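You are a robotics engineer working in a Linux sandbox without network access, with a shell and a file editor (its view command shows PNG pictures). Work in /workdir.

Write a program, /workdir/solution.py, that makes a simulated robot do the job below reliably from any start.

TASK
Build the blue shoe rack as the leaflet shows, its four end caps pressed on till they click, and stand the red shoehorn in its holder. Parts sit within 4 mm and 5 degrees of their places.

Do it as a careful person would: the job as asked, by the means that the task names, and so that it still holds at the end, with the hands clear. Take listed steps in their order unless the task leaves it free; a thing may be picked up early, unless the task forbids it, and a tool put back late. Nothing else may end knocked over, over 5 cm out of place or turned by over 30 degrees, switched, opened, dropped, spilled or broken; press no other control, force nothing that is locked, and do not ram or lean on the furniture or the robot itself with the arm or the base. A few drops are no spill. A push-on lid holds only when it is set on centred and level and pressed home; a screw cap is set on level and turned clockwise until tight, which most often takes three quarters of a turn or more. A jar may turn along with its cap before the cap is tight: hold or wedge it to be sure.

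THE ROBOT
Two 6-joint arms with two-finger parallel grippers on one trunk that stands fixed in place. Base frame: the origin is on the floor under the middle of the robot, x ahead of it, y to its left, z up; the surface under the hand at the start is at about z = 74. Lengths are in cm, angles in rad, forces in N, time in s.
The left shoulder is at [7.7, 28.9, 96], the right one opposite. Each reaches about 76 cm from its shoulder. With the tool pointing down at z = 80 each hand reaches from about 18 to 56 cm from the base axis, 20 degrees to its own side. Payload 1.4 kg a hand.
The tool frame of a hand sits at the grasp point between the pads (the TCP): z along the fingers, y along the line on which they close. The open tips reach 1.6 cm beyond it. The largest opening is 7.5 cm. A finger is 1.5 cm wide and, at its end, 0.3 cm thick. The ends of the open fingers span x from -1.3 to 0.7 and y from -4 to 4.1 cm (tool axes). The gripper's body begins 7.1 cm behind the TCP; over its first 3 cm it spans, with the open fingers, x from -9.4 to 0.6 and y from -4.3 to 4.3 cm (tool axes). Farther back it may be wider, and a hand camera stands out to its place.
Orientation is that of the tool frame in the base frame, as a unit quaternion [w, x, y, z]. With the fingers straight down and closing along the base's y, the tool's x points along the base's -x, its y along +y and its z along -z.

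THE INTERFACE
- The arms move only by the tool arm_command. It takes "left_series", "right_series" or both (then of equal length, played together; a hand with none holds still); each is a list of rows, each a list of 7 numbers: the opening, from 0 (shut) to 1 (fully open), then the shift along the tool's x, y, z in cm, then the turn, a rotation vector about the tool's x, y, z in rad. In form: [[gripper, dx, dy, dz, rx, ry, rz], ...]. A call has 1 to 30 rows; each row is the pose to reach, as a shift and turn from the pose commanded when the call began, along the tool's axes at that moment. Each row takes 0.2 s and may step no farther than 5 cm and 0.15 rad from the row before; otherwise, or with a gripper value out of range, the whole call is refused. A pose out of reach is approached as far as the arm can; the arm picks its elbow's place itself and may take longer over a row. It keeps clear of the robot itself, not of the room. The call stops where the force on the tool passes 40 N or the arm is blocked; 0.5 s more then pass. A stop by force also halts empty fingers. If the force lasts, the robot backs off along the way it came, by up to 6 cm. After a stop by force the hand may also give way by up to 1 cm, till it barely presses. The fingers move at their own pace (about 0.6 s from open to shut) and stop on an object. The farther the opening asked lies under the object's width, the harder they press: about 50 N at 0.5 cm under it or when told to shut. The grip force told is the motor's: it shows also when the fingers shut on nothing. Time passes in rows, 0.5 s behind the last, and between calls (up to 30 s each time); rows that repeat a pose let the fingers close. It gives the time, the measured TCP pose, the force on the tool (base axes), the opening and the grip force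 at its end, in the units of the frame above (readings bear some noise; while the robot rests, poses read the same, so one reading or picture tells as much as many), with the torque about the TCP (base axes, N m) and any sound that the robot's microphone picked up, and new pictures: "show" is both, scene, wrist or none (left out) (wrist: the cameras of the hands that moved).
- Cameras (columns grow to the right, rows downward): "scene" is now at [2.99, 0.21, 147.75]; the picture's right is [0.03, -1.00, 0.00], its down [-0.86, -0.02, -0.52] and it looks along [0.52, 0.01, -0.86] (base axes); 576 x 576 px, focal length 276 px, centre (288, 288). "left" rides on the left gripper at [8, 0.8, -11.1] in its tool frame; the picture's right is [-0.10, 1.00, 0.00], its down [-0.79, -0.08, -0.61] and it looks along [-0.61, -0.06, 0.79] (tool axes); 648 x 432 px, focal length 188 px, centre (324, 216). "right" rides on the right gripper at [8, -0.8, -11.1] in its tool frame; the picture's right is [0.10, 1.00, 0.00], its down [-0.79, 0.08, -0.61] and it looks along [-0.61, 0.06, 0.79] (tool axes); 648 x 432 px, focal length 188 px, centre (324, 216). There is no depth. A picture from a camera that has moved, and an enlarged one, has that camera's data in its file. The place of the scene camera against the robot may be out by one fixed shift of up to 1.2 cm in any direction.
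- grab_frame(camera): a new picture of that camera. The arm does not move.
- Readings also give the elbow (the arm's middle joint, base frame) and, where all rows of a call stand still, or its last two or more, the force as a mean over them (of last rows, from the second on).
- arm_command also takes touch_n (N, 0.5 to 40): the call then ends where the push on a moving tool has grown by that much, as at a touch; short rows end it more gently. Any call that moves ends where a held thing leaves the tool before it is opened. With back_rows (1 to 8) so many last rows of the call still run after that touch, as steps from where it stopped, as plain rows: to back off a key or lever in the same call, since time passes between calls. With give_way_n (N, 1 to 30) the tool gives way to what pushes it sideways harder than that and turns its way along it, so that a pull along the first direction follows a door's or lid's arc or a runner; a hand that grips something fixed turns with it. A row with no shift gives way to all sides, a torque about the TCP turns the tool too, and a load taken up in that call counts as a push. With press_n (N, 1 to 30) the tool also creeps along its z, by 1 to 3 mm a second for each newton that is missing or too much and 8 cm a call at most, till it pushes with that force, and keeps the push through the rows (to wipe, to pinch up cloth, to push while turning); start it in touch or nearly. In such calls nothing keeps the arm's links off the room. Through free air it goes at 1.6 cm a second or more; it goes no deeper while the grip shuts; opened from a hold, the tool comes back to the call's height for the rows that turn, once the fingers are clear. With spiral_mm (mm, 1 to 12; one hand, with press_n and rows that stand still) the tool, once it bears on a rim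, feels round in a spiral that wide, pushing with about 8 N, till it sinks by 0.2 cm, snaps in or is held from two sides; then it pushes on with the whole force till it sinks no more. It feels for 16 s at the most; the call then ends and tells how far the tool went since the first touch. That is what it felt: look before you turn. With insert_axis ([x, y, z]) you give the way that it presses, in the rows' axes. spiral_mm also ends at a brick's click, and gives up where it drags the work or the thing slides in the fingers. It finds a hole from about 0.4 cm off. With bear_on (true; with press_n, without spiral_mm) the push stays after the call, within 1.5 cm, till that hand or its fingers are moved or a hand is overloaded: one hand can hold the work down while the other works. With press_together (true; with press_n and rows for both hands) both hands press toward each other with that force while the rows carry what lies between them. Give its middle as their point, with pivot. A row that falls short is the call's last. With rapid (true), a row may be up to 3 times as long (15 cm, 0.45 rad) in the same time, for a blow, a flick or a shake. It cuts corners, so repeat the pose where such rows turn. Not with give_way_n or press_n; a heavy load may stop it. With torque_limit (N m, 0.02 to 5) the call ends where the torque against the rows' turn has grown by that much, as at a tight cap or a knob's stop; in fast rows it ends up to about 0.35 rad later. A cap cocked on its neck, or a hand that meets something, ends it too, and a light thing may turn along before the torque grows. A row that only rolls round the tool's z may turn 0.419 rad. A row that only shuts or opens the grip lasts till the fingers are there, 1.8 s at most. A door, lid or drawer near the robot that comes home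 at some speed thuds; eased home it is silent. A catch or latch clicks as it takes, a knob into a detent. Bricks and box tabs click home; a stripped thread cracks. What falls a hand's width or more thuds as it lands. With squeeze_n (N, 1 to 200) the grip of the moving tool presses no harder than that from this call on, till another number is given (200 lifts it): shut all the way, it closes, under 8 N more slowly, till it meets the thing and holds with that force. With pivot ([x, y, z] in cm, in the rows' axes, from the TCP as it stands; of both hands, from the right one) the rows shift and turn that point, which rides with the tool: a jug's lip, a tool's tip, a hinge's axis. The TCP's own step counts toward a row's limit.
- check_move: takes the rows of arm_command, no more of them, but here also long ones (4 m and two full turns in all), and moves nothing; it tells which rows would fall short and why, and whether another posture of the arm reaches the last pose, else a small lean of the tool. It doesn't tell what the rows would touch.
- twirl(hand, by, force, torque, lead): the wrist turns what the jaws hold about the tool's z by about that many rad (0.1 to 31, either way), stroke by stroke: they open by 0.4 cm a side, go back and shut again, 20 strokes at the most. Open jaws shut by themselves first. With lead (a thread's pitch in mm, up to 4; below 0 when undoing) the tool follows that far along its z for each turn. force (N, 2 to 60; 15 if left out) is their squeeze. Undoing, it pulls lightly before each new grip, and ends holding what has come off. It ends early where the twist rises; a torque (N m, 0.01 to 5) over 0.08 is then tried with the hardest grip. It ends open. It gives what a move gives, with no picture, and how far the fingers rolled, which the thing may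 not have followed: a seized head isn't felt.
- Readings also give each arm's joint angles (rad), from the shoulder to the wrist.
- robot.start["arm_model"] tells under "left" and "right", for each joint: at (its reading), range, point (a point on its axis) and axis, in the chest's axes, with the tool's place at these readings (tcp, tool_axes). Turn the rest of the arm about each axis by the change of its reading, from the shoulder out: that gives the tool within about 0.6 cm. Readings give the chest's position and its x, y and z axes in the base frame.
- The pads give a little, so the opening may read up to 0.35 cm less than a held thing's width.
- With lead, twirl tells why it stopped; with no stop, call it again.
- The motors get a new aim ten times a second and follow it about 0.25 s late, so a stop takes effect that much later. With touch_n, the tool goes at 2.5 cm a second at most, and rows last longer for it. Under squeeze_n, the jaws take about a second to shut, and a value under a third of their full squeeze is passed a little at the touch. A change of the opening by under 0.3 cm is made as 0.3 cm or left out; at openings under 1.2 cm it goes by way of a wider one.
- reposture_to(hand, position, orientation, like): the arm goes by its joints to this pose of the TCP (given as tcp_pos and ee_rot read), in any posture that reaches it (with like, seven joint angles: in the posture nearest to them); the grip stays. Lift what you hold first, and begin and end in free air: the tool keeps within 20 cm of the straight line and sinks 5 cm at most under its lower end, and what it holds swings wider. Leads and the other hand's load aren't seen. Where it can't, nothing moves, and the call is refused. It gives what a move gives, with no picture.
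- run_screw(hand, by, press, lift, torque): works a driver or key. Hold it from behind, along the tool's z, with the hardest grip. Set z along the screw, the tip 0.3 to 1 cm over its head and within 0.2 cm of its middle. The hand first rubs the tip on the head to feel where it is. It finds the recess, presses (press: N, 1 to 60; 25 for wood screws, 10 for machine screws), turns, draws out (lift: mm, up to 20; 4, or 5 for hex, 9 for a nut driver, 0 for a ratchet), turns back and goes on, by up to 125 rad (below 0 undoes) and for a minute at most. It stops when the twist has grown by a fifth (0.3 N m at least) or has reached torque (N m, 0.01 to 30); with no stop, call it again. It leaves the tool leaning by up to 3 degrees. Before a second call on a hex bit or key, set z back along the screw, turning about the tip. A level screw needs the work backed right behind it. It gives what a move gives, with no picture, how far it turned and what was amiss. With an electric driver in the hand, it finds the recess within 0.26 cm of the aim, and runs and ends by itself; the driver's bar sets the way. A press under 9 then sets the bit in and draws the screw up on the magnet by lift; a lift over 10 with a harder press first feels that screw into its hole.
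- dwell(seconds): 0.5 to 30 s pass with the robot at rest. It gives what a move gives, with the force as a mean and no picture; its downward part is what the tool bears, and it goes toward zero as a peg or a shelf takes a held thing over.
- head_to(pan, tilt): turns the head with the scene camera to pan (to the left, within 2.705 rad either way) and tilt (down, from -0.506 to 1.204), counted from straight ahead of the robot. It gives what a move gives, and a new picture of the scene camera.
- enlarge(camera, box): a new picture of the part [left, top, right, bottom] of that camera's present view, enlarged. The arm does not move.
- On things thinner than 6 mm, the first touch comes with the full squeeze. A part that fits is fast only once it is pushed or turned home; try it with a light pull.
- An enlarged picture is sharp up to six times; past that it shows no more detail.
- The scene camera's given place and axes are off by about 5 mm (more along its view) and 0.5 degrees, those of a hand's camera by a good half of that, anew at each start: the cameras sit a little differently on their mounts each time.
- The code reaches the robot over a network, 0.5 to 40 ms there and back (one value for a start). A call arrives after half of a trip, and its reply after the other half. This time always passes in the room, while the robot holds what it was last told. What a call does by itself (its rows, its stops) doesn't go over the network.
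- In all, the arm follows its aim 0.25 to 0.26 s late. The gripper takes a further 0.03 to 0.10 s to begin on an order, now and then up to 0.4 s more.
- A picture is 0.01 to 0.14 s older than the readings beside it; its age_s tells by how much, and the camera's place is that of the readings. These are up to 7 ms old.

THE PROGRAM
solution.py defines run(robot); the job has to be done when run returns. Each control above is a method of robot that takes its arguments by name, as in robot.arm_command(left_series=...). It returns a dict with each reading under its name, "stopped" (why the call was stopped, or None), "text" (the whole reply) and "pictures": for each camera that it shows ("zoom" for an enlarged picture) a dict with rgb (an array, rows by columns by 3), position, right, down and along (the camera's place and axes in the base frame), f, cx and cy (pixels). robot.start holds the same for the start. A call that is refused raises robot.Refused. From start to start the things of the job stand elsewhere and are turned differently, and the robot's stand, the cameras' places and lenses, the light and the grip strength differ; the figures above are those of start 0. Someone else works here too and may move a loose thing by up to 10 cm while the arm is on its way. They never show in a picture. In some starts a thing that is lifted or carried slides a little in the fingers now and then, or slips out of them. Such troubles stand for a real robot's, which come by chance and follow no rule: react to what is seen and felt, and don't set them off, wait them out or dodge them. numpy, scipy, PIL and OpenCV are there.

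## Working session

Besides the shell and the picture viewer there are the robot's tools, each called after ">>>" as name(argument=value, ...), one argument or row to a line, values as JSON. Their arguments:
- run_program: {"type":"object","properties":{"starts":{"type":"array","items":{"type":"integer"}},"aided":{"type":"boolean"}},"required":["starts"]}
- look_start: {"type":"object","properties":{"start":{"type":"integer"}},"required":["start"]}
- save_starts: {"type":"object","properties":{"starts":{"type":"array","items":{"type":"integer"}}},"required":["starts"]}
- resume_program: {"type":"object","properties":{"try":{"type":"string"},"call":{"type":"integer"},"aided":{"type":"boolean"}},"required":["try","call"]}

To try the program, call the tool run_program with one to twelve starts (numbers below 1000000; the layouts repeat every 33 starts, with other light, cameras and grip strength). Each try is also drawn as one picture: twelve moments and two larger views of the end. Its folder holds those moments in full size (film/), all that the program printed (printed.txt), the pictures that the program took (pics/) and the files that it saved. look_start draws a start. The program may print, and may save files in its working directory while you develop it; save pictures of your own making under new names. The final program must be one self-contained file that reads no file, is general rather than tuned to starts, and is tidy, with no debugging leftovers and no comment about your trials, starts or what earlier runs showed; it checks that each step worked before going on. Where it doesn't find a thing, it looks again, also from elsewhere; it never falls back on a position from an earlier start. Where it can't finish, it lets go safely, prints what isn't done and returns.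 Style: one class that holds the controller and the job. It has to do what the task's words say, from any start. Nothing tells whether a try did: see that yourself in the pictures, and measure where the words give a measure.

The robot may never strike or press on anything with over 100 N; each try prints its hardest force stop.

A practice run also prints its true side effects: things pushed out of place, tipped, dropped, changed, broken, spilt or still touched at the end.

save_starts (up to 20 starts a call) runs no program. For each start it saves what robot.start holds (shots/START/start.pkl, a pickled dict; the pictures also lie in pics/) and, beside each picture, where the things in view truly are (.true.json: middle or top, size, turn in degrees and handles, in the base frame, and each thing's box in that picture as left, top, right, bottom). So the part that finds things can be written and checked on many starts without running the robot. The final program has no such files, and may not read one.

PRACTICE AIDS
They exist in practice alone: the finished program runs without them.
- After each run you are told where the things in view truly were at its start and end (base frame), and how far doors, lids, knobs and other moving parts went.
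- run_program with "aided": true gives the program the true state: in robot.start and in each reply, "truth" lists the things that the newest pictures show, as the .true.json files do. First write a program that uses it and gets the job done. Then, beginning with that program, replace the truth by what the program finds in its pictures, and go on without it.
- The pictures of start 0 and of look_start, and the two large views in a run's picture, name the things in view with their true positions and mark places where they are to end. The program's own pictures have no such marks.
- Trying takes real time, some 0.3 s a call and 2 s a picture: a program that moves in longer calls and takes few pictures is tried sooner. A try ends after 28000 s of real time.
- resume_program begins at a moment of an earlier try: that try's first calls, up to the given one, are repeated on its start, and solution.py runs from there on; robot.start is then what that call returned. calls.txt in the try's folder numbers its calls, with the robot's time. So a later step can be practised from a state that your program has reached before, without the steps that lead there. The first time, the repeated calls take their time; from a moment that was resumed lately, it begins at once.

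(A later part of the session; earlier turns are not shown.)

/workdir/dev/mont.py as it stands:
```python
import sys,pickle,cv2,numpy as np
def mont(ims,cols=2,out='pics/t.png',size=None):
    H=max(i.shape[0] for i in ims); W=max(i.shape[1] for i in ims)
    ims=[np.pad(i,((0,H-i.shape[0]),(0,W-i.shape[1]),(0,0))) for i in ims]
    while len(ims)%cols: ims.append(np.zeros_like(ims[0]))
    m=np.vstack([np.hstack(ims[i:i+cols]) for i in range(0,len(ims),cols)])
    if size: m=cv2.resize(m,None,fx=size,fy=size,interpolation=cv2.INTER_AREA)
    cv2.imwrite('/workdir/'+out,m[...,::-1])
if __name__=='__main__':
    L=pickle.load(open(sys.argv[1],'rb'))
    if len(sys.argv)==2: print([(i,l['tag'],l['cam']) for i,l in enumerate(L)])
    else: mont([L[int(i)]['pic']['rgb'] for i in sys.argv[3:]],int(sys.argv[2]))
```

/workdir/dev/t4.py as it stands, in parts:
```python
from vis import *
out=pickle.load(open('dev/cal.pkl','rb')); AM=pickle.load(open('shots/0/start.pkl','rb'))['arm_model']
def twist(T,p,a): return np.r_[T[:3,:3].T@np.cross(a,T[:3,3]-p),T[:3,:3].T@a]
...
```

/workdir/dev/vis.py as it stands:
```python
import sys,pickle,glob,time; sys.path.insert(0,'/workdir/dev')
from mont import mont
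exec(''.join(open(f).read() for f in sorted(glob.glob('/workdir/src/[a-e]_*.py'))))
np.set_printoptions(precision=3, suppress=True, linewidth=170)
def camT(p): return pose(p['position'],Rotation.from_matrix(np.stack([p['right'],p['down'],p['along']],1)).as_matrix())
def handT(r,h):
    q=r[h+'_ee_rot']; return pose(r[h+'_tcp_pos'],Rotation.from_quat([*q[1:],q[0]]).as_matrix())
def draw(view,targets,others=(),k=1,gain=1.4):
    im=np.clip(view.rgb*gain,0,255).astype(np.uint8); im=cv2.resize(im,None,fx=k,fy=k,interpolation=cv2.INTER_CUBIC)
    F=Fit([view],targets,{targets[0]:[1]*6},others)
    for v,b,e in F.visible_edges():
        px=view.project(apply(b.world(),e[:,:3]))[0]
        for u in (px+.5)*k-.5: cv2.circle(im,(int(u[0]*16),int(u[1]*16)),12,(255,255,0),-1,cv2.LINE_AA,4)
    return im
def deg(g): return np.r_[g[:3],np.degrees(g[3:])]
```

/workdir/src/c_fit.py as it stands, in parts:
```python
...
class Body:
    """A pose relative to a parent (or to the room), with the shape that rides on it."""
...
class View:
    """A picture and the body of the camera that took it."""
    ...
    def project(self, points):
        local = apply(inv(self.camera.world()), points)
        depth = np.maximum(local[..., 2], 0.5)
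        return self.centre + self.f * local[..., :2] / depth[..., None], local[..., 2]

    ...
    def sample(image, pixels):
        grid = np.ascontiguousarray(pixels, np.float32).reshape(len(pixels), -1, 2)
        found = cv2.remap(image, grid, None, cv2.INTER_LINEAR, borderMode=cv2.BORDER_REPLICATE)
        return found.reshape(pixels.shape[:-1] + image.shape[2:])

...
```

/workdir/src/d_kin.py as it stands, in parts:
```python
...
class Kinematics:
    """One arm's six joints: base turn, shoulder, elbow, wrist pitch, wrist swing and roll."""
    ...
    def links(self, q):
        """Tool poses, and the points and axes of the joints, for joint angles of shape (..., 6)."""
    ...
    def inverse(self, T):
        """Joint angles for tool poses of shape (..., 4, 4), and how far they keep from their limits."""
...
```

>>> run_program(
  starts=[0,2,4,6,7,8,9,10,12,15,16,17],
  aided=true,
)

```text
start 0: the program ran to its end; ended at 11 s after 18 calls; force stops 0; side effects: none; picture: runs/009_start0/film.png
truly, at the start (base frame, cm): blue rack foot middle [46.1, 0.9, 75.8], turned -179.0 degrees; steel rail middle [42.1, 42.0, 76.0], turned -7.0 degrees; steel rail middle [41.7, 38.9, 76.0], turned -7.0 degrees; steel rail middle [41.3, 35.8, 76.0], turned -7.0 degrees; steel rail middle [40.9, 32.7, 76.0], turned -7.0 degrees; steel rail middle [40.5, 29.7, 76.0], turned -7.0 degrees; steel rail middle [40.1, 26.6, 76.0], turned -7.0 degrees; steel rail middle [39.7, 23.5, 76.0], turned -7.0 degrees; steel rail middle [39.3, 20.4, 76.0], turned -7.0 degrees; grey rack post middle [48.4, -30.4, 84.1], turned -93.0 degrees; grey rack post middle [53.1, -30.6, 84.1], turned -93.0 degrees; grey rack post middle [57.8, -30.9, 84.1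], turned -93.0 degrees; grey rack post middle [62.5, -31.1, 84.1], turned -93.0 degrees; blue side frame middle [50.1, -15.8, 75.3], turned -92.0 degrees; blue side frame middle [65.4, -23.2, 75.3], turned -98.0 degrees; red shoehorn middle [43.7, -30.6, 82.1], turned -93.0 degrees
truly, at the end (base frame, cm): blue rack foot middle [46.1, 0.9, 75.8], turned -179.0 degrees; steel rail middle [41.7, 38.9, 76.0], turned -7.0 degrees; steel rail middle [41.3, 35.8, 76.0], turned -7.0 degrees; steel rail middle [40.9, 32.7, 76.0], turned -7.0 degrees; steel rail middle [40.5, 29.7, 76.0], turned -7.0 degrees; steel rail middle [40.1, 26.6, 76.0], turned -7.0 degrees; steel rail middle [39.7, 23.5, 76.0], turned -7.0 degrees; steel rail middle [39.3, 20.4, 76.0], turned -7.0 degrees; grey rack post middle [48.4, -30.4, 84.1], turned -93.0 degrees; grey rack post middle [53.1, -30.6, 84.1], turned -93.0 degrees; grey rack post middle [57.8, -30.9, 84.1], turned -93.0 degrees; grey rack post middle [62.5, -31.1, 84.1], turned -93.0 degrees; blue side frame middle [50.1, -15.8, 75.3], turned -92.0 degrees; blue side frame middle [65.4, -23.2, 75.3], turned -98.0 degrees; red shoehorn middle [43.7, -30.6, 82.1], turned -93.0 degrees; blue end cap middle [32.8, -31.9, 75.0], turned 45.0 degrees
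STOP stopped in row 13 (right hand): the arm was blocked (forearm on something outside); the commanded pose is now the measured one

start 2: the program ran to its end; ended at 4 s after 10 calls; force stops 0; side effects: none; picture: runs/009_start2/film.png
truly, at the start (base frame, cm): blue rack foot middle [41.6, -4.2, 75.8], turned 99.0 degrees; steel rail middle [48.3, 41.2, 76.0], turned 3.0 degrees; steel rail middle [48.5, 38.1, 76.0], turned 3.0 degrees; steel rail middle [48.6, 35.0, 76.0], turned 3.0 degrees; steel rail middle [48.8, 31.9, 76.0], turned 3.0 degrees; steel rail middle [48.9, 28.9, 76.0], turned 3.0 degrees; steel rail middle [49.1, 25.8, 76.0], turned 3.0 degrees; steel rail middle [49.3, 22.7, 76.0], turned 3.0 degrees; steel rail middle [49.4, 19.6, 76.0], turned 3.0 degrees; grey rack post middle [46.2, -40.5, 84.1], turned -87.0 degrees; grey rack post middle [50.9, -40.3, 84.1], turned -87.0 degrees; grey rack post middle [55.6, -40.0, 84.1], turned -87.0 degrees; grey rack post middle [60.3, -39.8, 84.1], turned -87.0 degrees; blue side frame middle [60.0, -7.8, 75.3], turned -178.0 degrees; blue side frame middle [53.7, -23.6, 75.3], turned 93.0 degrees; red shoehorn middle [41.6, -41.2, 82.1], turned -87.0 degrees
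truly, at the end (base frame, cm): blue rack foot middle [41.6, -4.2, 75.8], turned 99.0 degrees; steel rail middle [48.3, 41.2, 76.0], turned 3.0 degrees; steel rail middle [48.5, 38.1, 76.0], turned 3.0 degrees; steel rail middle [48.6, 35.0, 76.0], turned 3.0 degrees; steel rail middle [48.8, 31.9, 76.0], turned 3.0 degrees; steel rail middle [48.9, 28.9, 76.0], turned 3.0 degrees; steel rail middle [49.1, 25.8, 76.0], turned 3.0 degrees; steel rail middle [49.3, 22.7, 76.0], turned 3.0 degrees; steel rail middle [49.4, 19.6, 76.0], turned 3.0 degrees; grey rack post middle [46.2, -40.5, 84.1], turned -87.0 degrees; grey rack post middle [50.9, -40.3, 84.1], turned -87.0 degrees; grey rack post middle [55.6, -40.0, 84.1], turned -87.0 degrees; grey rack post middle [60.3, -39.8, 84.1], turned -87.0 degrees; blue side frame middle [60.0, -7.8, 75.3], turned -178.0 degrees; blue side frame middle [53.7, -23.6, 75.3], turned 93.0 degrees; red shoehorn middle [41.6, -41.2, 82.1], turned -87.0 degrees

start 4: the program ran to its end; ended at 6 s after 10 calls; force stops 0; side effects: none; picture: runs/009_start4/film.png
truly, at the start (base frame, cm): blue rack foot middle [42.8, 6.9, 75.8], turned -95.0 degrees; steel rail middle [43.7, 51.1, 76.0], turned 10.0 degrees; steel rail middle [44.2, 48.1, 76.0], turned 10.0 degrees; steel rail middle [44.7, 45.0, 76.0], turned 10.0 degrees; steel rail middle [45.3, 41.9, 76.0], turned 10.0 degrees; steel rail middle [45.8, 38.9, 76.0], turned 10.0 degrees; steel rail middle [46.3, 35.8, 76.0], turned 10.0 degrees; steel rail middle [46.9, 32.8, 76.0], turned 10.0 degrees; steel rail middle [47.4, 29.7, 76.0], turned 10.0 degrees; grey rack post middle [50.4, -25.6, 84.1], turned -81.0 degrees; grey rack post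 middle [55.1, -24.9, 84.1], turned -81.0 degrees; grey rack post middle [59.7, -24.2, 84.1], turned -81.0 degrees; grey rack post middle [64.4, -23.5, 84.1], turned -81.0 degrees; blue side frame middle [61.5, -39.2, 75.3], turned -76.0 degrees; blue side frame middle [56.1, -16.7, 75.3], turned 95.0 degrees; red shoehorn middle [45.9, -26.8, 82.1], turned -81.0 degrees
truly, at the end (base frame, cm): blue rack foot middle [42.8, 6.9, 75.8], turned -95.0 degrees; steel rail middle [43.7, 51.1, 76.0], turned 10.0 degrees; steel rail middle [44.2, 48.1, 76.0], turned 10.0 degrees; steel rail middle [44.7, 45.0, 76.0], turned 10.0 degrees; steel rail middle [45.3, 41.9, 76.0], turned 10.0 degrees; steel rail middle [45.8, 38.9, 76.0], turned 10.0 degrees; steel rail middle [46.3, 35.8, 76.0], turned 10.0 degrees; steel rail middle [46.9, 32.8, 76.0], turned 10.0 degrees; steel rail middle [47.4, 29.7, 76.0], turned 10.0 degrees; grey rack post middle [50.4, -25.6, 84.1], turned -81.0 degrees; grey rack post middle [55.1, -24.9, 84.1], turned -81.0 degrees; grey rack post middle [59.7, -24.2, 84.1], turned -81.0 degrees; grey rack post middle [64.4, -23.5, 84.1], turned -81.0 degrees; blue side frame middle [61.5, -39.2, 75.3], turned -76.0 degrees; blue side frame middle [56.1, -16.7, 75.3], turned 95.0 degrees; red shoehorn middle [45.9, -26.8, 82.1], turned -81.0 degrees
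STOP stopped in row 14 (right hand): the arm was blocked; the commanded pose is now the measured one

start 6: the program ran to its end; ended at 6 s after 10 calls; force stops 0; side effects: none; picture: runs/009_start6/film.png
truly, at the start (base frame, cm): blue rack foot middle [50.9, 3.0, 75.8], turned -102.0 degrees; steel rail middle [46.7, 48.0, 76.0], turned -6.0 degrees; steel rail middle [46.4, 44.9, 76.0], turned -6.0 degrees; steel rail middle [46.0, 41.8, 76.0], turned -6.0 degrees; steel rail middle [45.7, 38.8, 76.0], turned -6.0 degrees; steel rail middle [45.4, 35.7, 76.0], turned -6.0 degrees; steel rail middle [45.0, 32.6, 76.0], turned -6.0 degrees; steel rail middle [44.7, 29.5, 76.0], turned -6.0 degrees; steel rail middle [44.4, 26.4, 76.0], turned -6.0 degrees; grey rack post middle [37.3, -32.6, 84.1], turned -93.0 degrees; grey rack post middle [42.0, -32.9, 84.1], turned -93.0 degrees; grey rack post middle [46.7, -33.2, 84.1], turned -93.0 degrees; grey rack post middle [51.4, -33.4, 84.1], turned -93.0 degrees; blue side frame middle [33.3, -6.4, 75.3], turned -180.0 degrees; blue side frame middle [53.5, -23.2, 75.3], turned 102.0 degrees; red shoehorn middle [32.6, -32.8, 82.1], turned -93.0 degrees
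truly, at the end (base frame, cm): blue rack foot middle [50.9, 3.0, 75.8], turned -102.0 degrees; steel rail middle [46.7, 48.0, 76.0], turned -6.0 degrees; steel rail middle [46.4, 44.9, 76.0], turned -6.0 degrees; steel rail middle [46.0, 41.8, 76.0], turned -6.0 degrees; steel rail middle [45.7, 38.8, 76.0], turned -6.0 degrees; steel rail middle [45.4, 35.7, 76.0], turned -6.0 degrees; steel rail middle [45.0, 32.6, 76.0], turned -6.0 degrees; steel rail middle [44.7, 29.5, 76.0], turned -6.0 degrees; steel rail middle [44.4, 26.4, 76.0], turned -6.0 degrees; grey rack post middle [37.3, -32.6, 84.1], turned -93.0 degrees; grey rack post middle [42.0, -32.9, 84.1], turned -93.0 degrees; grey rack post middle [46.7, -33.2, 84.1], turned -93.0 degrees; grey rack post middle [51.4, -33.4, 84.1], turned -93.0 degrees; blue side frame middle [33.3, -6.4, 75.3], turned -180.0 degrees; blue side frame middle [53.5, -23.2, 75.3], turned 102.0 degrees; red shoehorn middle [32.6, -32.8, 82.1], turned -93.0 degrees
STOP stopped in row 12 (right hand): the arm was blocked (hand on something outside); the commanded pose is now the measured one

start 7: the program ran to its end; ended at 6 s after 10 calls; force stops 0; side effects: none; picture: runs/009_start7/film.png
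truly, at the start (base frame, cm): blue rack foot middle [43.8, 2.2, 75.8], turned -25.0 degrees; steel rail middle [53.0, 46.6, 76.0], turned 3.0 degrees; steel rail middle [53.1, 43.5, 76.0], turned 3.0 degrees; steel rail middle [53.3, 40.4, 76.0], turned 3.0 degrees; steel rail middle [53.5, 37.3, 76.0], turned 3.0 degrees; steel rail middle [53.6, 34.2, 76.0], turned 3.0 degrees; steel rail middle [53.8, 31.1, 76.0], turned 3.0 degrees; steel rail middle [53.9, 28.0, 76.0], turned 3.0 degrees; steel rail middle [54.1, 24.9, 76.0], turned 3.0 degrees; grey rack post middle [43.1, -31.1, 84.1], turned -93.0 degrees; grey rack post middle [47.8, -31.3, 84.1], turned -93.0 degrees; grey rack post middle [52.5, -31.5, 84.1], turned -93.0 degrees; grey rack post middle [57.2, -31.7, 84.1], turned -93.0 degrees; blue side frame middle [65.5, -29.5, 75.3], turned 166.0 degrees; blue side frame middle [35.5, -24.7, 75.3], turned 87.0 degrees; red shoehorn middle [38.4, -31.3, 82.1], turned -93.0 degrees
truly, at the end (base frame, cm): blue rack foot middle [43.8, 2.2, 75.8], turned -25.0 degrees; steel rail middle [53.0, 46.6, 76.0], turned 3.0 degrees; steel rail middle [53.1, 43.5, 76.0], turned 3.0 degrees; steel rail middle [53.3, 40.4, 76.0], turned 3.0 degrees; steel rail middle [53.5, 37.3, 76.0], turned 3.0 degrees; steel rail middle [53.6, 34.2, 76.0], turned 3.0 degrees; steel rail middle [53.8, 31.1, 76.0], turned 3.0 degrees; steel rail middle [53.9, 28.0, 76.0], turned 3.0 degrees; steel rail middle [54.1, 24.9, 76.0], turned 3.0 degrees; grey rack post middle [43.1, -31.1, 84.1], turned -93.0 degrees; grey rack post middle [47.8, -31.3, 84.1], turned -93.0 degrees; grey rack post middle [52.5, -31.5, 84.1], turned -93.0 degrees; grey rack post middle [57.2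, -31.7, 84.1], turned -93.0 degrees; blue side frame middle [65.5, -29.5, 75.3], turned 166.0 degrees; blue side frame middle [35.5, -24.7, 75.3], turned 87.0 degrees; red shoehorn middle [38.4, -31.3, 82.1], turned -93.0 degrees

start 8: the program ran to its end; ended at 6 s after 10 calls; force stops 0; side effects: none; picture: runs/009_start8/film.png
truly, at the start (base frame, cm): blue rack foot middle [55.9, 8.8, 75.8], turned -88.0 degrees; steel rail middle [49.0, 52.3, 76.0], turned -5.0 degrees; steel rail middle [48.7, 49.2, 76.0], turned -5.0 degrees; steel rail middle [48.5, 46.1, 76.0], turned -5.0 degrees; steel rail middle [48.2, 43.0, 76.0], turned -5.0 degrees; steel rail middle [48.0, 40.0, 76.0], turned -5.0 degrees; steel rail middle [47.7, 36.9, 76.0], turned -5.0 degrees; steel rail middle [47.5, 33.8, 76.0], turned -5.0 degrees; steel rail middle [47.2, 30.7, 76.0], turned -5.0 degrees; grey rack post middle [59.2, -25.6, 84.1], turned -85.0 degrees; grey rack post middle [63.9, -25.2, 84.1], turned -85.0 degrees; grey rack post middle [68.5, -24.7, 84.1], turned -85.0 degrees; grey rack post middle [73.2, -24.3, 84.1], turned -85.0 degrees; blue side frame middle [50.2, -10.7, 75.3], turned -88.0 degrees; blue side frame middle [50.9, -15.6, 75.3], turned 92.0 degrees; red shoehorn middle [54.6, -26.5, 82.1], turned -85.0 degrees
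truly, at the end (base frame, cm): blue rack foot middle [55.9, 8.8, 75.8], turned -88.0 degrees; steel rail middle [49.0, 52.3, 76.0], turned -5.0 degrees; steel rail middle [48.7, 49.2, 76.0], turned -5.0 degrees; steel rail middle [48.5, 46.1, 76.0], turned -5.0 degrees; steel rail middle [48.2, 43.0, 76.0], turned -5.0 degrees; steel rail middle [48.0, 40.0, 76.0], turned -5.0 degrees; steel rail middle [47.7, 36.9, 76.0], turned -5.0 degrees; steel rail middle [47.5, 33.8, 76.0], turned -5.0 degrees; steel rail middle [47.2, 30.7, 76.0], turned -5.0 degrees; grey rack post middle [59.2, -25.6, 84.1], turned -85.0 degrees; grey rack post middle [63.9, -25.2, 84.1], turned -85.0 degrees; grey rack post middle [68.5, -24.7, 84.1], turned -85.0 degrees; grey rack post middle [73.2, -24.3, 84.1], turned -85.0 degrees; blue side frame middle [50.2, -10.7, 75.3], turned -88.0 degrees; blue side frame middle [50.9, -15.6, 75.3], turned 92.0 degrees; red shoehorn middle [54.6, -26.5, 82.1], turned -85.0 degrees
STOP stopped in row 13 (right hand): the arm was blocked (hand on something outside); the commanded pose is now the measured one

start 9: the program ran to its end; ended at 5 s after 10 calls; force stops 0; side effects: none; picture: runs/009_start9/film.png
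truly, at the start (base frame, cm): blue rack foot middle [48.3, 2.9, 75.8], turned -92.0 degrees; steel rail middle [47.2, 45.4, 76.0], turned 5.0 degrees; steel rail middle [47.5, 42.3, 76.0], turned 5.0 degrees; steel rail middle [47.8, 39.3, 76.0], turned 5.0 degrees; steel rail middle [48.0, 36.2, 76.0], turned 5.0 degrees; steel rail middle [48.3, 33.1, 76.0], turned 5.0 degrees; steel rail middle [48.6, 30.0, 76.0], turned 5.0 degrees; steel rail middle [48.9, 26.9, 76.0], turned 5.0 degrees; steel rail middle [49.2, 23.8, 76.0], turned 5.0 degrees; grey rack post middle [56.0, -34.2, 84.1], turned -93.0 degrees; grey rack post middle [60.7, -34.5, 84.1], turned -93.0 degrees; grey rack post middle [65.4, -34.7, 84.1], turned -93.0 degrees; grey rack post middle [70.1, -35.0, 84.1], turned -93.0 degrees; blue side frame middle [45.9, -19.0, 75.3], turned -97.0 degrees; blue side frame middle [52.8, -26.0, 75.3], turned 86.0 degrees; red shoehorn middle [51.3, -34.5, 82.1], turned -93.0 degrees
truly, at the end (base frame, cm): blue rack foot middle [48.3, 2.9, 75.8], turned -92.0 degrees; steel rail middle [47.2, 45.4, 76.0], turned 5.0 degrees; steel rail middle [47.5, 42.3, 76.0], turned 5.0 degrees; steel rail middle [47.8, 39.3, 76.0], turned 5.0 degrees; steel rail middle [48.0, 36.2, 76.0], turned 5.0 degrees; steel rail middle [48.3, 33.1, 76.0], turned 5.0 degrees; steel rail middle [48.6, 30.0, 76.0], turned 5.0 degrees; steel rail middle [48.9, 26.9, 76.0], turned 5.0 degrees; steel rail middle [49.2, 23.8, 76.0], turned 5.0 degrees; grey rack post middle [56.0, -34.2, 84.1], turned -93.0 degrees; grey rack post middle [60.7, -34.5, 84.1], turned -93.0 degrees; grey rack post middle [65.4, -34.7, 84.1], turned -93.0 degrees; grey rack post middle [70.1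, -35.0, 84.1], turned -93.0 degrees; blue side frame middle [45.9, -19.0, 75.3], turned -97.0 degrees; blue side frame middle [52.8, -26.0, 75.3], turned 86.0 degrees; red shoehorn middle [51.3, -34.5, 82.1], turned -93.0 degrees

start 10: the program ran to its end; ended at 6 s after 10 calls; force stops 0; side effects: none; picture: runs/009_start10/film.png
truly, at the start (base frame, cm): blue rack foot middle [52.1, 2.7, 75.8], turned -176.0 degrees; steel rail middle [50.8, 44.0, 76.0], turned -25.0 degrees; steel rail middle [49.5, 41.2, 76.0], turned -25.0 degrees; steel rail middle [48.1, 38.4, 76.0], turned -25.0 degrees; steel rail middle [46.8, 35.6, 76.0], turned -25.0 degrees; steel rail middle [45.5, 32.8, 76.0], turned -25.0 degrees; steel rail middle [44.2, 30.0, 76.0], turned -25.0 degrees; steel rail middle [42.9, 27.2, 76.0], turned -25.0 degrees; steel rail middle [41.5, 24.4, 76.0], turned -25.0 degrees; grey rack post middle [42.4, -30.2, 84.1], turned -87.0 degrees; grey rack post middle [47.1, -29.9, 84.1], turned -87.0 degrees; grey rack post middle [51.8, -29.7, 84.1], turned -87.0 degrees; grey rack post middle [56.5, -29.5, 84.1], turned -87.0 degrees; blue side frame middle [52.9, -12.5, 75.3], turned 96.0 degrees; blue side frame middle [64.9, -20.7, 75.3], turned 88.0 degrees; red shoehorn middle [37.7, -30.9, 82.1], turned -87.0 degrees
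truly, at the end (base frame, cm): blue rack foot middle [52.1, 2.7, 75.8], turned -176.0 degrees; steel rail middle [50.8, 44.0, 76.0], turned -25.0 degrees; steel rail middle [49.5, 41.2, 76.0], turned -25.0 degrees; steel rail middle [48.1, 38.4, 76.0], turned -25.0 degrees; steel rail middle [46.8, 35.6, 76.0], turned -25.0 degrees; steel rail middle [45.5, 32.8, 76.0], turned -25.0 degrees; steel rail middle [44.2, 30.0, 76.0], turned -25.0 degrees; steel rail middle [42.9, 27.2, 76.0], turned -25.0 degrees; steel rail middle [41.5, 24.4, 76.0], turned -25.0 degrees; grey rack post middle [42.4, -30.2, 84.1], turned -87.0 degrees; grey rack post middle [47.1, -29.9, 84.1], turned -87.0 degrees; grey rack post middle [51.8, -29.7, 84.1], turned -87.0 degrees; grey rack post middle [56.5, -29.5, 84.1], turned -87.0 degrees; blue side frame middle [52.9, -12.5, 75.3], turned 96.0 degrees; blue side frame middle [64.9, -20.7, 75.3], turned 88.0 degrees; red shoehorn middle [37.7, -30.9, 82.1], turned -87.0 degrees
STOP stopped in row 12 (right hand): the arm was blocked; the commanded pose is now the measured one

start 12: the program ran to its end; ended at 6 s after 10 calls; force stops 0; side effects: none; picture: runs/009_start12/film.png
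truly, at the start (base frame, cm): blue rack foot middle [38.7, 7.6, 75.8], turned -9.0 degrees; steel rail middle [43.1, 49.7, 76.0], turned 6.0 degrees; steel rail middle [43.4, 46.7, 76.0], turned 6.0 degrees; steel rail middle [43.7, 43.6, 76.0], turned 6.0 degrees; steel rail middle [44.1, 40.5, 76.0], turned 6.0 degrees; steel rail middle [44.4, 37.4, 76.0], turned 6.0 degrees; steel rail middle [44.7, 34.3, 76.0], turned 6.0 degrees; steel rail middle [45.1, 31.2, 76.0], turned 6.0 degrees; steel rail middle [45.4, 28.2, 76.0], turned 6.0 degrees; grey rack post middle [49.3, -30.3, 84.1], turned -82.0 degrees; grey rack post middle [54.0, -29.6, 84.1], turned -82.0 degrees; grey rack post middle [58.6, -28.9, 84.1], turned -82.0 degrees; grey rack post middle [63.3, -28.2, 84.1], turned -82.0 degrees; blue side frame middle [54.7, -13.8, 75.3], turned -89.0 degrees; blue side frame middle [31.5, -23.7, 75.3], turned 19.0 degrees; red shoehorn middle [44.8, -31.4, 82.1], turned -82.0 degrees
truly, at the end (base frame, cm): blue rack foot middle [38.7, 7.6, 75.8], turned -9.0 degrees; steel rail middle [43.1, 49.7, 76.0], turned 6.0 degrees; steel rail middle [43.4, 46.7, 76.0], turned 6.0 degrees; steel rail middle [43.7, 43.6, 76.0], turned 6.0 degrees; steel rail middle [44.1, 40.5, 76.0], turned 6.0 degrees; steel rail middle [44.4, 37.4, 76.0], turned 6.0 degrees; steel rail middle [44.7, 34.3, 76.0], turned 6.0 degrees; steel rail middle [45.1, 31.2, 76.0], turned 6.0 degrees; steel rail middle [45.4, 28.2, 76.0], turned 6.0 degrees; grey rack post middle [49.3, -30.3, 84.1], turned -82.0 degrees; grey rack post middle [54.0, -29.6, 84.1], turned -82.0 degrees; grey rack post middle [58.6, -28.9, 84.1], turned -82.0 degrees; grey rack post middle [63.3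, -28.2, 84.1], turned -82.0 degrees; blue side frame middle [54.7, -13.8, 75.3], turned -89.0 degrees; blue side frame middle [31.5, -23.7, 75.3], turned 19.0 degrees; red shoehorn middle [44.8, -31.4, 82.1], turned -82.0 degrees
STOP stopped in row 13 (right hand): the arm was blocked (forearm on something outside); the commanded pose is now the measured one

start 15: the program ran to its end; ended at 6 s after 10 calls; force stops 0; side effects: none; picture: runs/009_start15/film.png
truly, at the start (base frame, cm): blue rack foot middle [52.1, 12.9, 75.8], turned -86.0 degrees; steel rail middle [51.9, 55.7, 76.0], turned -3.0 degrees; steel rail middle [51.7, 52.6, 76.0], turned -3.0 degrees; steel rail middle [51.5, 49.5, 76.0], turned -3.0 degrees; steel rail middle [51.3, 46.4, 76.0], turned -3.0 degrees; steel rail middle [51.1, 43.3, 76.0], turned -3.0 degrees; steel rail middle [51.0, 40.3, 76.0], turned -3.0 degrees; steel rail middle [50.8, 37.2, 76.0], turned -3.0 degrees; steel rail middle [50.6, 34.1, 76.0], turned -3.0 degrees; grey rack post middle [51.2, -22.7, 84.1], turned -87.0 degrees; grey rack post middle [55.9, -22.5, 84.1], turned -87.0 degrees; grey rack post middle [60.6, -22.2, 84.1], turned -87.0 degrees; grey rack post middle [65.3, -21.9, 84.1], turned -87.0 degrees; blue side frame middle [29.8, 0.7, 75.3], turned -19.0 degrees; blue side frame middle [54.3, -11.5, 75.3], turned -115.0 degrees; red shoehorn middle [46.6, -23.5, 82.1], turned -87.0 degrees
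truly, at the end (base frame, cm): blue rack foot middle [52.1, 12.9, 75.8], turned -86.0 degrees; steel rail middle [51.9, 55.7, 76.0], turned -3.0 degrees; steel rail middle [51.7, 52.6, 76.0], turned -3.0 degrees; steel rail middle [51.5, 49.5, 76.0], turned -3.0 degrees; steel rail middle [51.3, 46.4, 76.0], turned -3.0 degrees; steel rail middle [51.1, 43.3, 76.0], turned -3.0 degrees; steel rail middle [51.0, 40.3, 76.0], turned -3.0 degrees; steel rail middle [50.8, 37.2, 76.0], turned -3.0 degrees; steel rail middle [50.6, 34.1, 76.0], turned -3.0 degrees; grey rack post middle [51.2, -22.7, 84.1], turned -87.0 degrees; grey rack post middle [55.9, -22.5, 84.1], turned -87.0 degrees; grey rack post middle [60.6, -22.2, 84.1], turned -87.0 degrees; grey rack post middle [65.3, -21.9, 84.1], turned -87.0 degrees; blue side frame middle [29.8, 0.7, 75.3], turned -19.0 degrees; blue side frame middle [54.3, -11.5, 75.3], turned -115.0 degrees; red shoehorn middle [46.6, -23.5, 82.1], turned -87.0 degrees
STOP stopped in row 12 (right hand): the arm was blocked (forearm on something outside); the commanded pose is now the measured one

start 16: the program ran to its end; ended at 6 s after 10 calls; force stops 0; side effects: none; picture: runs/009_start16/film.png
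truly, at the start (base frame, cm): blue rack foot middle [36.8, 3.8, 75.8], turned 85.0 degrees; steel rail middle [50.4, 48.3, 76.0], turned 3.0 degrees; steel rail middle [50.6, 45.2, 76.0], turned 3.0 degrees; steel rail middle [50.7, 42.1, 76.0], turned 3.0 degrees; steel rail middle [50.9, 39.0, 76.0], turned 3.0 degrees; steel rail middle [51.0, 35.9, 76.0], turned 3.0 degrees; steel rail middle [51.1, 32.8, 76.0], turned 3.0 degrees; steel rail middle [51.3, 29.7, 76.0], turned 3.0 degrees; steel rail middle [51.4, 26.6, 76.0], turned 3.0 degrees; grey rack post middle [55.0, -32.4, 84.1], turned -79.0 degrees; grey rack post middle [59.6, -31.6, 84.1], turned -79.0 degrees; grey rack post middle [64.2, -30.7, 84.1], turned -79.0 degrees; grey rack post middle [68.8, -29.8, 84.1], turned -79.0 degrees; blue side frame middle [51.9, -17.3, 75.3], turned -87.0 degrees; blue side frame middle [48.6, -24.1, 75.3], turned 102.0 degrees; red shoehorn middle [50.4, -33.8, 82.1], turned -79.0 degrees
truly, at the end (base frame, cm): blue rack foot middle [36.8, 3.8, 75.8], turned 85.0 degrees; steel rail middle [50.4, 48.3, 76.0], turned 3.0 degrees; steel rail middle [50.6, 45.2, 76.0], turned 3.0 degrees; steel rail middle [50.7, 42.1, 76.0], turned 3.0 degrees; steel rail middle [50.9, 39.0, 76.0], turned 3.0 degrees; steel rail middle [51.0, 35.9, 76.0], turned 3.0 degrees; steel rail middle [51.1, 32.8, 76.0], turned 3.0 degrees; steel rail middle [51.3, 29.7, 76.0], turned 3.0 degrees; steel rail middle [51.4, 26.6, 76.0], turned 3.0 degrees; grey rack post middle [55.0, -32.4, 84.1], turned -79.0 degrees; grey rack post middle [59.6, -31.6, 84.1], turned -79.0 degrees; grey rack post middle [64.2, -30.7, 84.1], turned -79.0 degrees; grey rack post middle [68.8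, -29.8, 84.1], turned -79.0 degrees; blue side frame middle [51.9, -17.3, 75.3], turned -87.0 degrees; blue side frame middle [48.6, -24.1, 75.3], turned 102.0 degrees; red shoehorn middle [50.4, -33.8, 82.1], turned -79.0 degrees
STOP stopped in row 11 (right hand): the arm was blocked; the commanded pose is now the measured one

start 17: the program ran to its end; ended at 6 s after 10 calls; force stops 0; side effects: none; picture: runs/009_start17/film.png
truly, at the start (base frame, cm): blue rack foot middle [47.7, 2.0, 75.8], turned -178.0 degrees; steel rail middle [40.9, 42.8, 76.0], turned 6.0 degrees; steel rail middle [41.2, 39.7, 76.0], turned 6.0 degrees; steel rail middle [41.6, 36.6, 76.0], turned 6.0 degrees; steel rail middle [41.9, 33.5, 76.0], turned 6.0 degrees; steel rail middle [42.2, 30.4, 76.0], turned 6.0 degrees; steel rail middle [42.5, 27.3, 76.0], turned 6.0 degrees; steel rail middle [42.8, 24.3, 76.0], turned 6.0 degrees; steel rail middle [43.1, 21.2, 76.0], turned 6.0 degrees; grey rack post middle [48.3, -32.7, 84.1], turned -82.0 degrees; grey rack post middle [53.0, -32.1, 84.1], turned -82.0 degrees; grey rack post middle [57.6, -31.5, 84.1], turned -82.0 degrees; grey rack post middle [62.3, -30.8, 84.1], turned -82.0 degrees; blue side frame middle [24.0, -27.7, 75.3], turned 17.0 degrees; blue side frame middle [43.0, -20.9, 75.3], turned 124.0 degrees; red shoehorn middle [43.7, -33.9, 82.1], turned -82.0 degrees
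truly, at the end (base frame, cm): blue rack foot middle [47.7, 2.0, 75.8], turned -178.0 degrees; steel rail middle [40.9, 42.8, 76.0], turned 6.0 degrees; steel rail middle [41.2, 39.7, 76.0], turned 6.0 degrees; steel rail middle [41.6, 36.6, 76.0], turned 6.0 degrees; steel rail middle [41.9, 33.5, 76.0], turned 6.0 degrees; steel rail middle [42.2, 30.4, 76.0], turned 6.0 degrees; steel rail middle [42.5, 27.3, 76.0], turned 6.0 degrees; steel rail middle [42.8, 24.3, 76.0], turned 6.0 degrees; steel rail middle [43.1, 21.2, 76.0], turned 6.0 degrees; grey rack post middle [48.3, -32.7, 84.1], turned -82.0 degrees; grey rack post middle [53.0, -32.1, 84.1], turned -82.0 degrees; grey rack post middle [57.6, -31.5, 84.1], turned -82.0 degrees; grey rack post middle [62.3, -30.8, 84.1], turned -82.0 degrees; blue side frame middle [24.0, -27.7, 75.3], turned 17.0 degrees; blue side frame middle [43.0, -20.9, 75.3], turned 124.0 degrees; red shoehorn middle [43.7, -33.9, 82.1], turned -82.0 degrees
```

```bash
cd /workdir && python3 - <<'E'
import sys; sys.path.insert(0,'dev')
from vis import *
S=[0,2,4,6,7,8,9,10,12,15,16,17]; ims=[]
for s in S:
    L=pickle.load(open(f'runs/009_start{s}/log.pkl','rb')); r=L[0]['read']
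    K=Kinematics('right',pickle.load(open('shots/0/start.pkl','rb'))['arm_model']['right']); T=handT(r,'right'); q=K.inverse(T)[0]
    print(s,T[:3,3],K.links(q)[1][2:5,1],L[0]['pic']['position'],L[0]['pic']['f'],r['head pan, tilt'])
    im=L[0]['pic']['rgb'][90:430,100:].copy(); cv2.putText(im,str(s),(5,25),0,.8,(255,255,0),2); ims.append(im)
mont(ims,3)
E
```

```text
0 [ 27.34 -40.65 100.89] [-30.415 -43.35  -43.701] [  2.99   0.29 147.75] 276.3 [0.028, 1.028]
2 [ 24.96 -45.15  99.84] [-30.667 -46.084 -46.523] [  1.75  -0.55 146.73] 233.1 [-0.086, 1.175]
4 [ 27.69 -40.6  100.09] [-30.661 -43.171 -43.469] [  2.93   0.94 147.76] 272.6 [0.119, 1.028]
6 [ 27.18 -42.21 100.15] [-30.745 -44.283 -44.65 ] [  3.02   0.51 147.79] 287.6 [0.063, 1.023]
7 [ 26.56 -43.41  99.95] [-30.785 -45.401 -45.816] [  3.01   0.39 147.66] 285.9 [0.03, 1.038]
8 [ 30.48 -36.98 100.38] [-30.882 -40.423 -40.677] [  3.1    1.57 147.99] 252.2 [0.192, 0.997]
9 [ 25.27 -44.03  99.97] [-30.655 -45.987 -46.346] [  2.78   0.64 147.56] 259.5 [0.084, 1.054]
10 [ 25.41 -43.97 100.18] [-30.766 -45.475 -45.8  ] [  2.98   0.91 147.8 ] 231.0 [0.119, 1.023]
12 [ 26.92 -41.18 100.5 ] [-30.58  -43.466 -43.748] [  2.72   0.79 147.54] 268.5 [0.103, 1.056]
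15 [ 31.22 -34.59 100.14] [-30.804 -38.301 -38.477] [  2.59   1.71 147.53] 220.9 [0.223, 1.058]
16 [ 25.29 -43.72 100.15] [-30.591 -45.159 -45.488] [  2.75   0.6  147.54] 243.4 [0.079, 1.056]
17 [ 24.99 -45.19 100.07] [-30.775 -46.303 -46.727] [  2.8   -0.05 147.57] 267.6 [-0.007, 1.052]
```

View /workdir/pics/t.png

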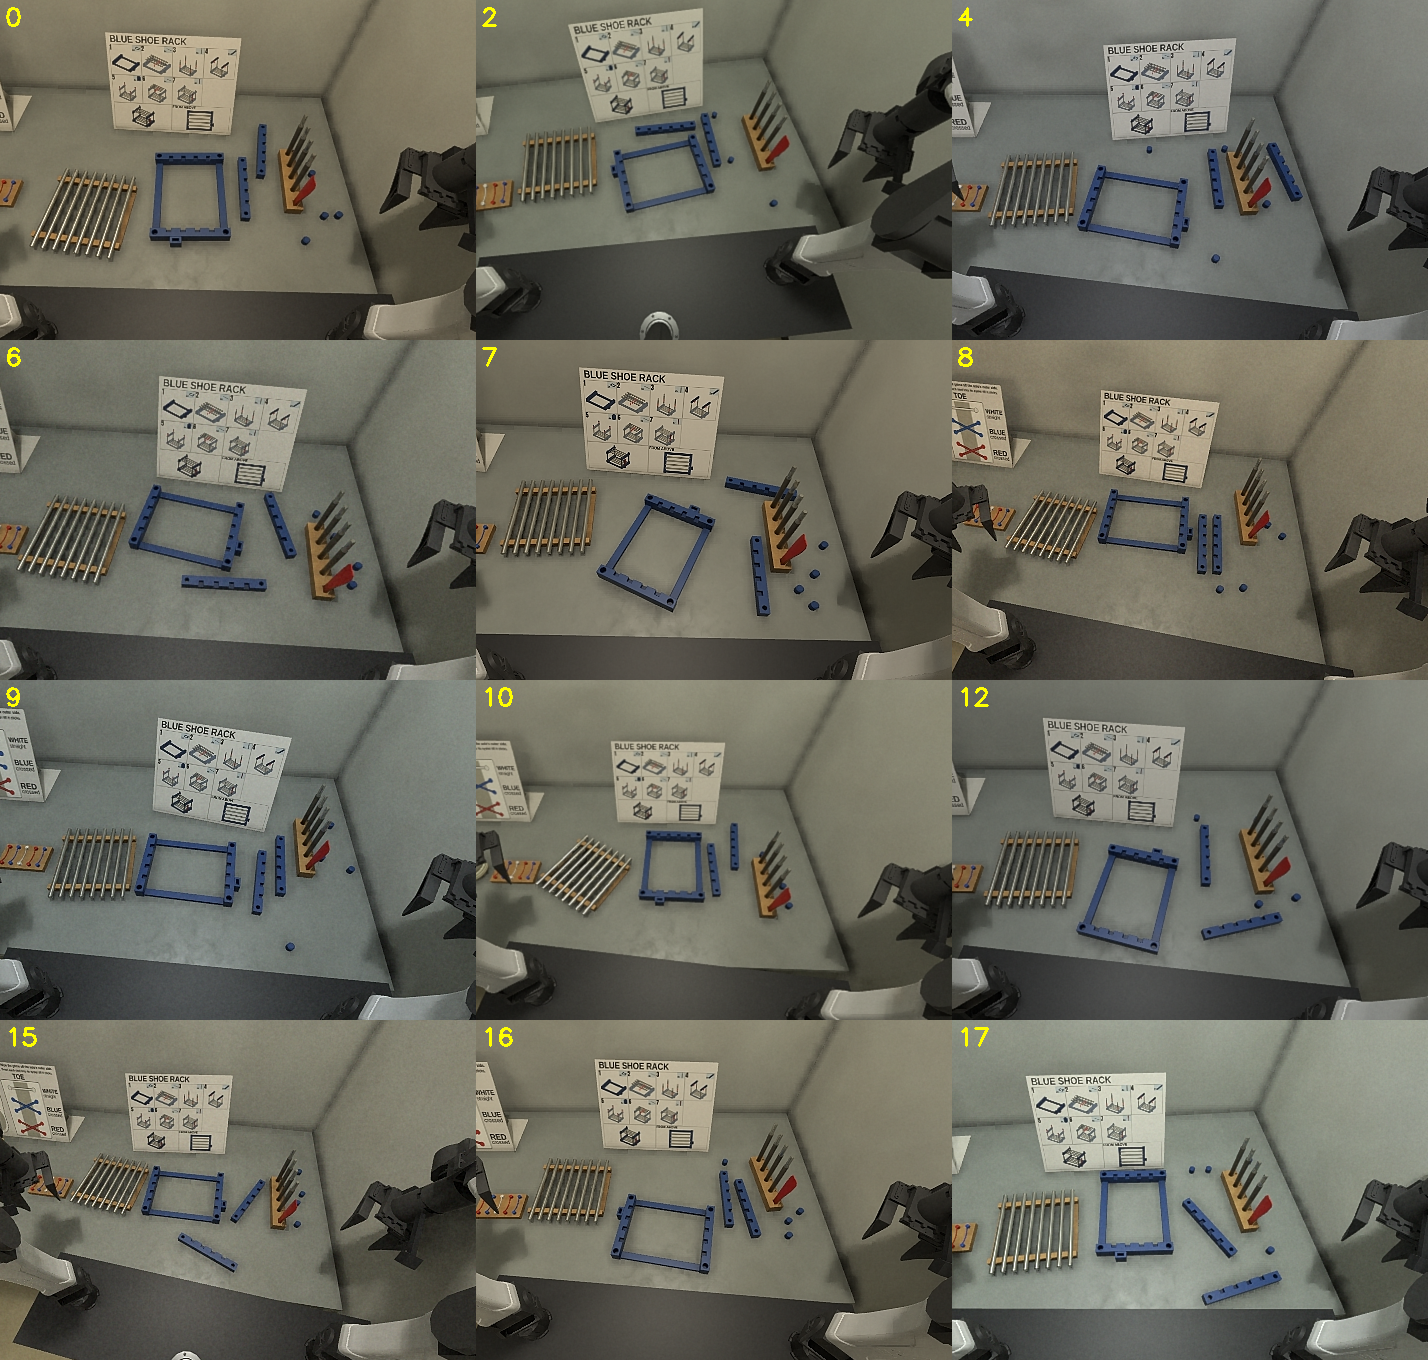

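```bash
cd /workdir; python3 - <<'E'
import sys; sys.path.insert(0,'dev')
from vis import *
S=[0,2,4,6,7,8,9,10,12,15,16,17]; ims=[]; k=4
for s in S:
    L=pickle.load(open(f'runs/009_start{s}/log.pkl','rb')); p=L[0]['pic']; v=View(p,Body(camT(p)))
    Y,X=np.meshgrid(np.arange(40,-70,-1/k),np.arange(95,10,-1/k))
    im=np.clip(View.sample(v.rgb,v.project(np.stack([X,Y,0*X+74],-1))[0])*1.3,0,255).astype(np.uint8)
    for x in range(10,100,10):
        for y in range(-70,50,10): cv2.circle(im,((40-y)*k,(95-x)*k),2 if y==0 or x==50 else 1,(255,255,0),-1)
    cv2.putText(im,str(s),(5,25),0,.8,(255,255,0),2); ims.append(im)
mont(ims,3)
L=pickle.load(open(f'runs/009_start0/log.pkl','rb'))
mont([l['pic']['rgb'] for l in L[8:14]],3,out='pics/u.png',size=.7)
E
```

```text
(no output)
```

View /workdir/pics/t.png

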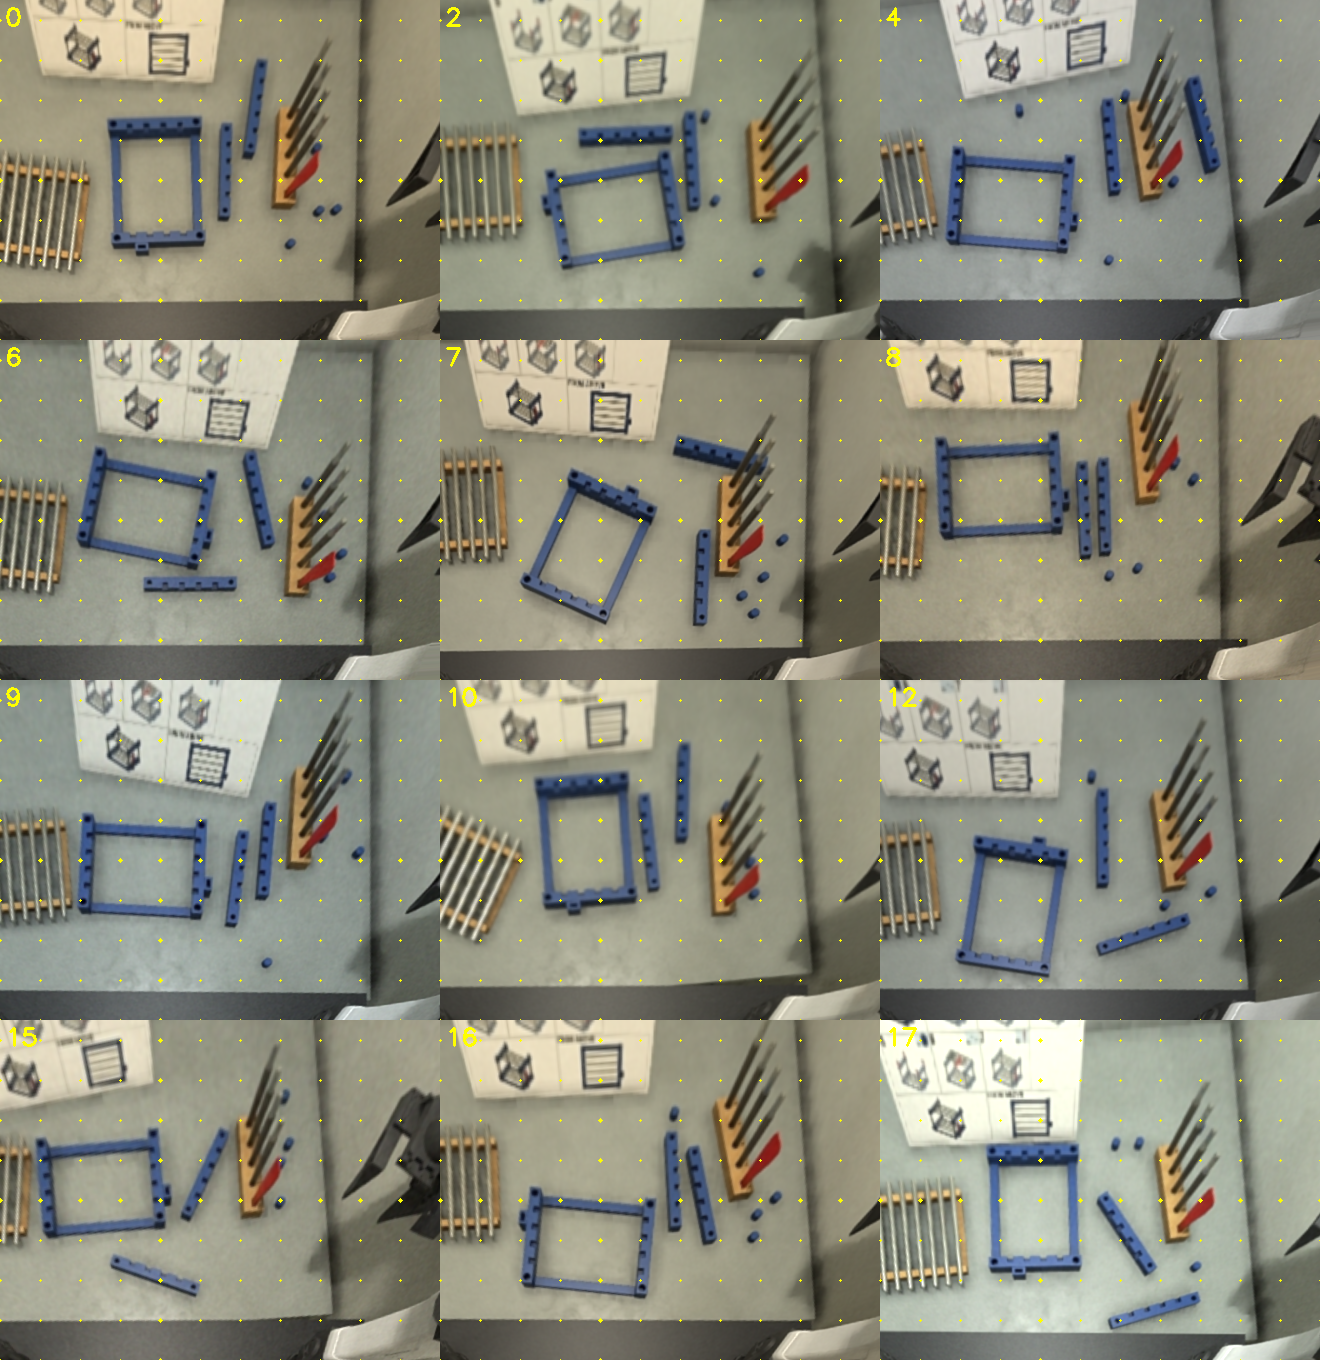

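View /workdir/pics/u.png

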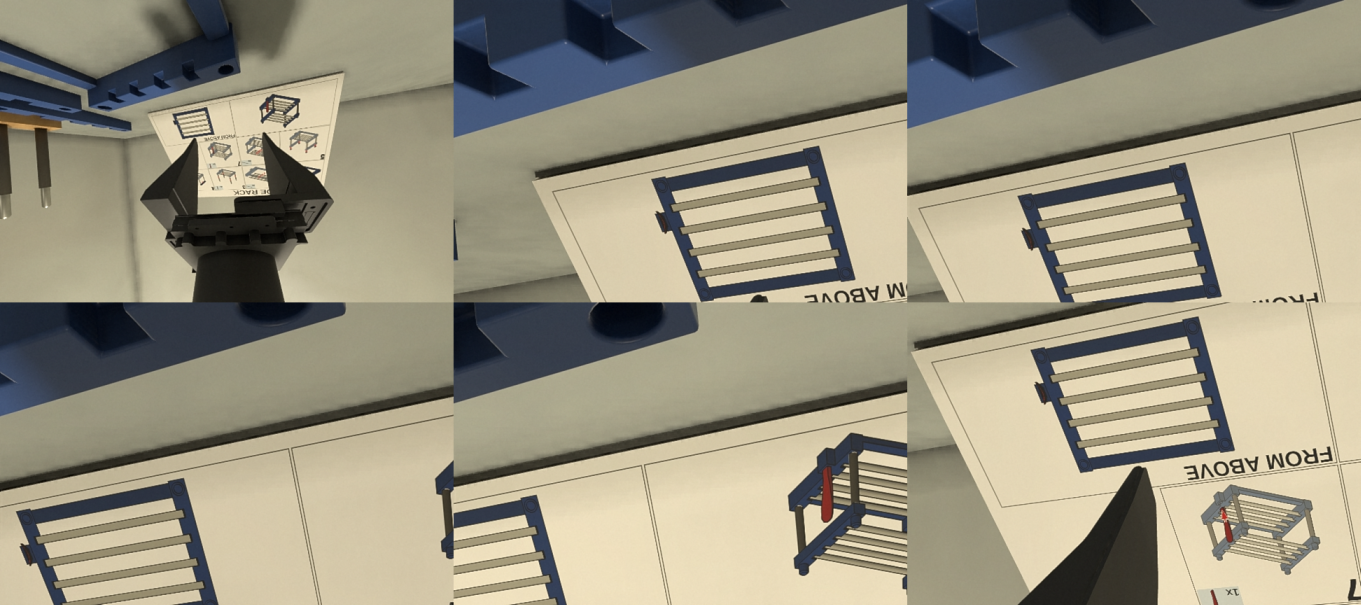

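```bash
cd /workdir && python3 - <<'E'
import sys; sys.path.insert(0,'dev')
from vis import *
L=pickle.load(open(f'runs/009_start0/log.pkl','rb'))
a=L[9]['pic']['rgb'][285:350,270:335]; b=L[10]['pic']['rgb'][310:375,145:210]
a,b=[cv2.resize(np.clip(x*2.2,0,255).astype(np.uint8),None,fx=7,fy=7,interpolation=cv2.INTER_CUBIC) for x in(a,b)]
L8=pickle.load(open(f'runs/008_start3/log.pkl','rb'))
c=cv2.resize(np.clip(L8[12]['pic']['rgb'][90:432,250:420]*2.5,0,255).astype(np.uint8),None,fx=1.33,fy=1.33)
mont([a,b,c],3)
E
```

```text
(no output)
```

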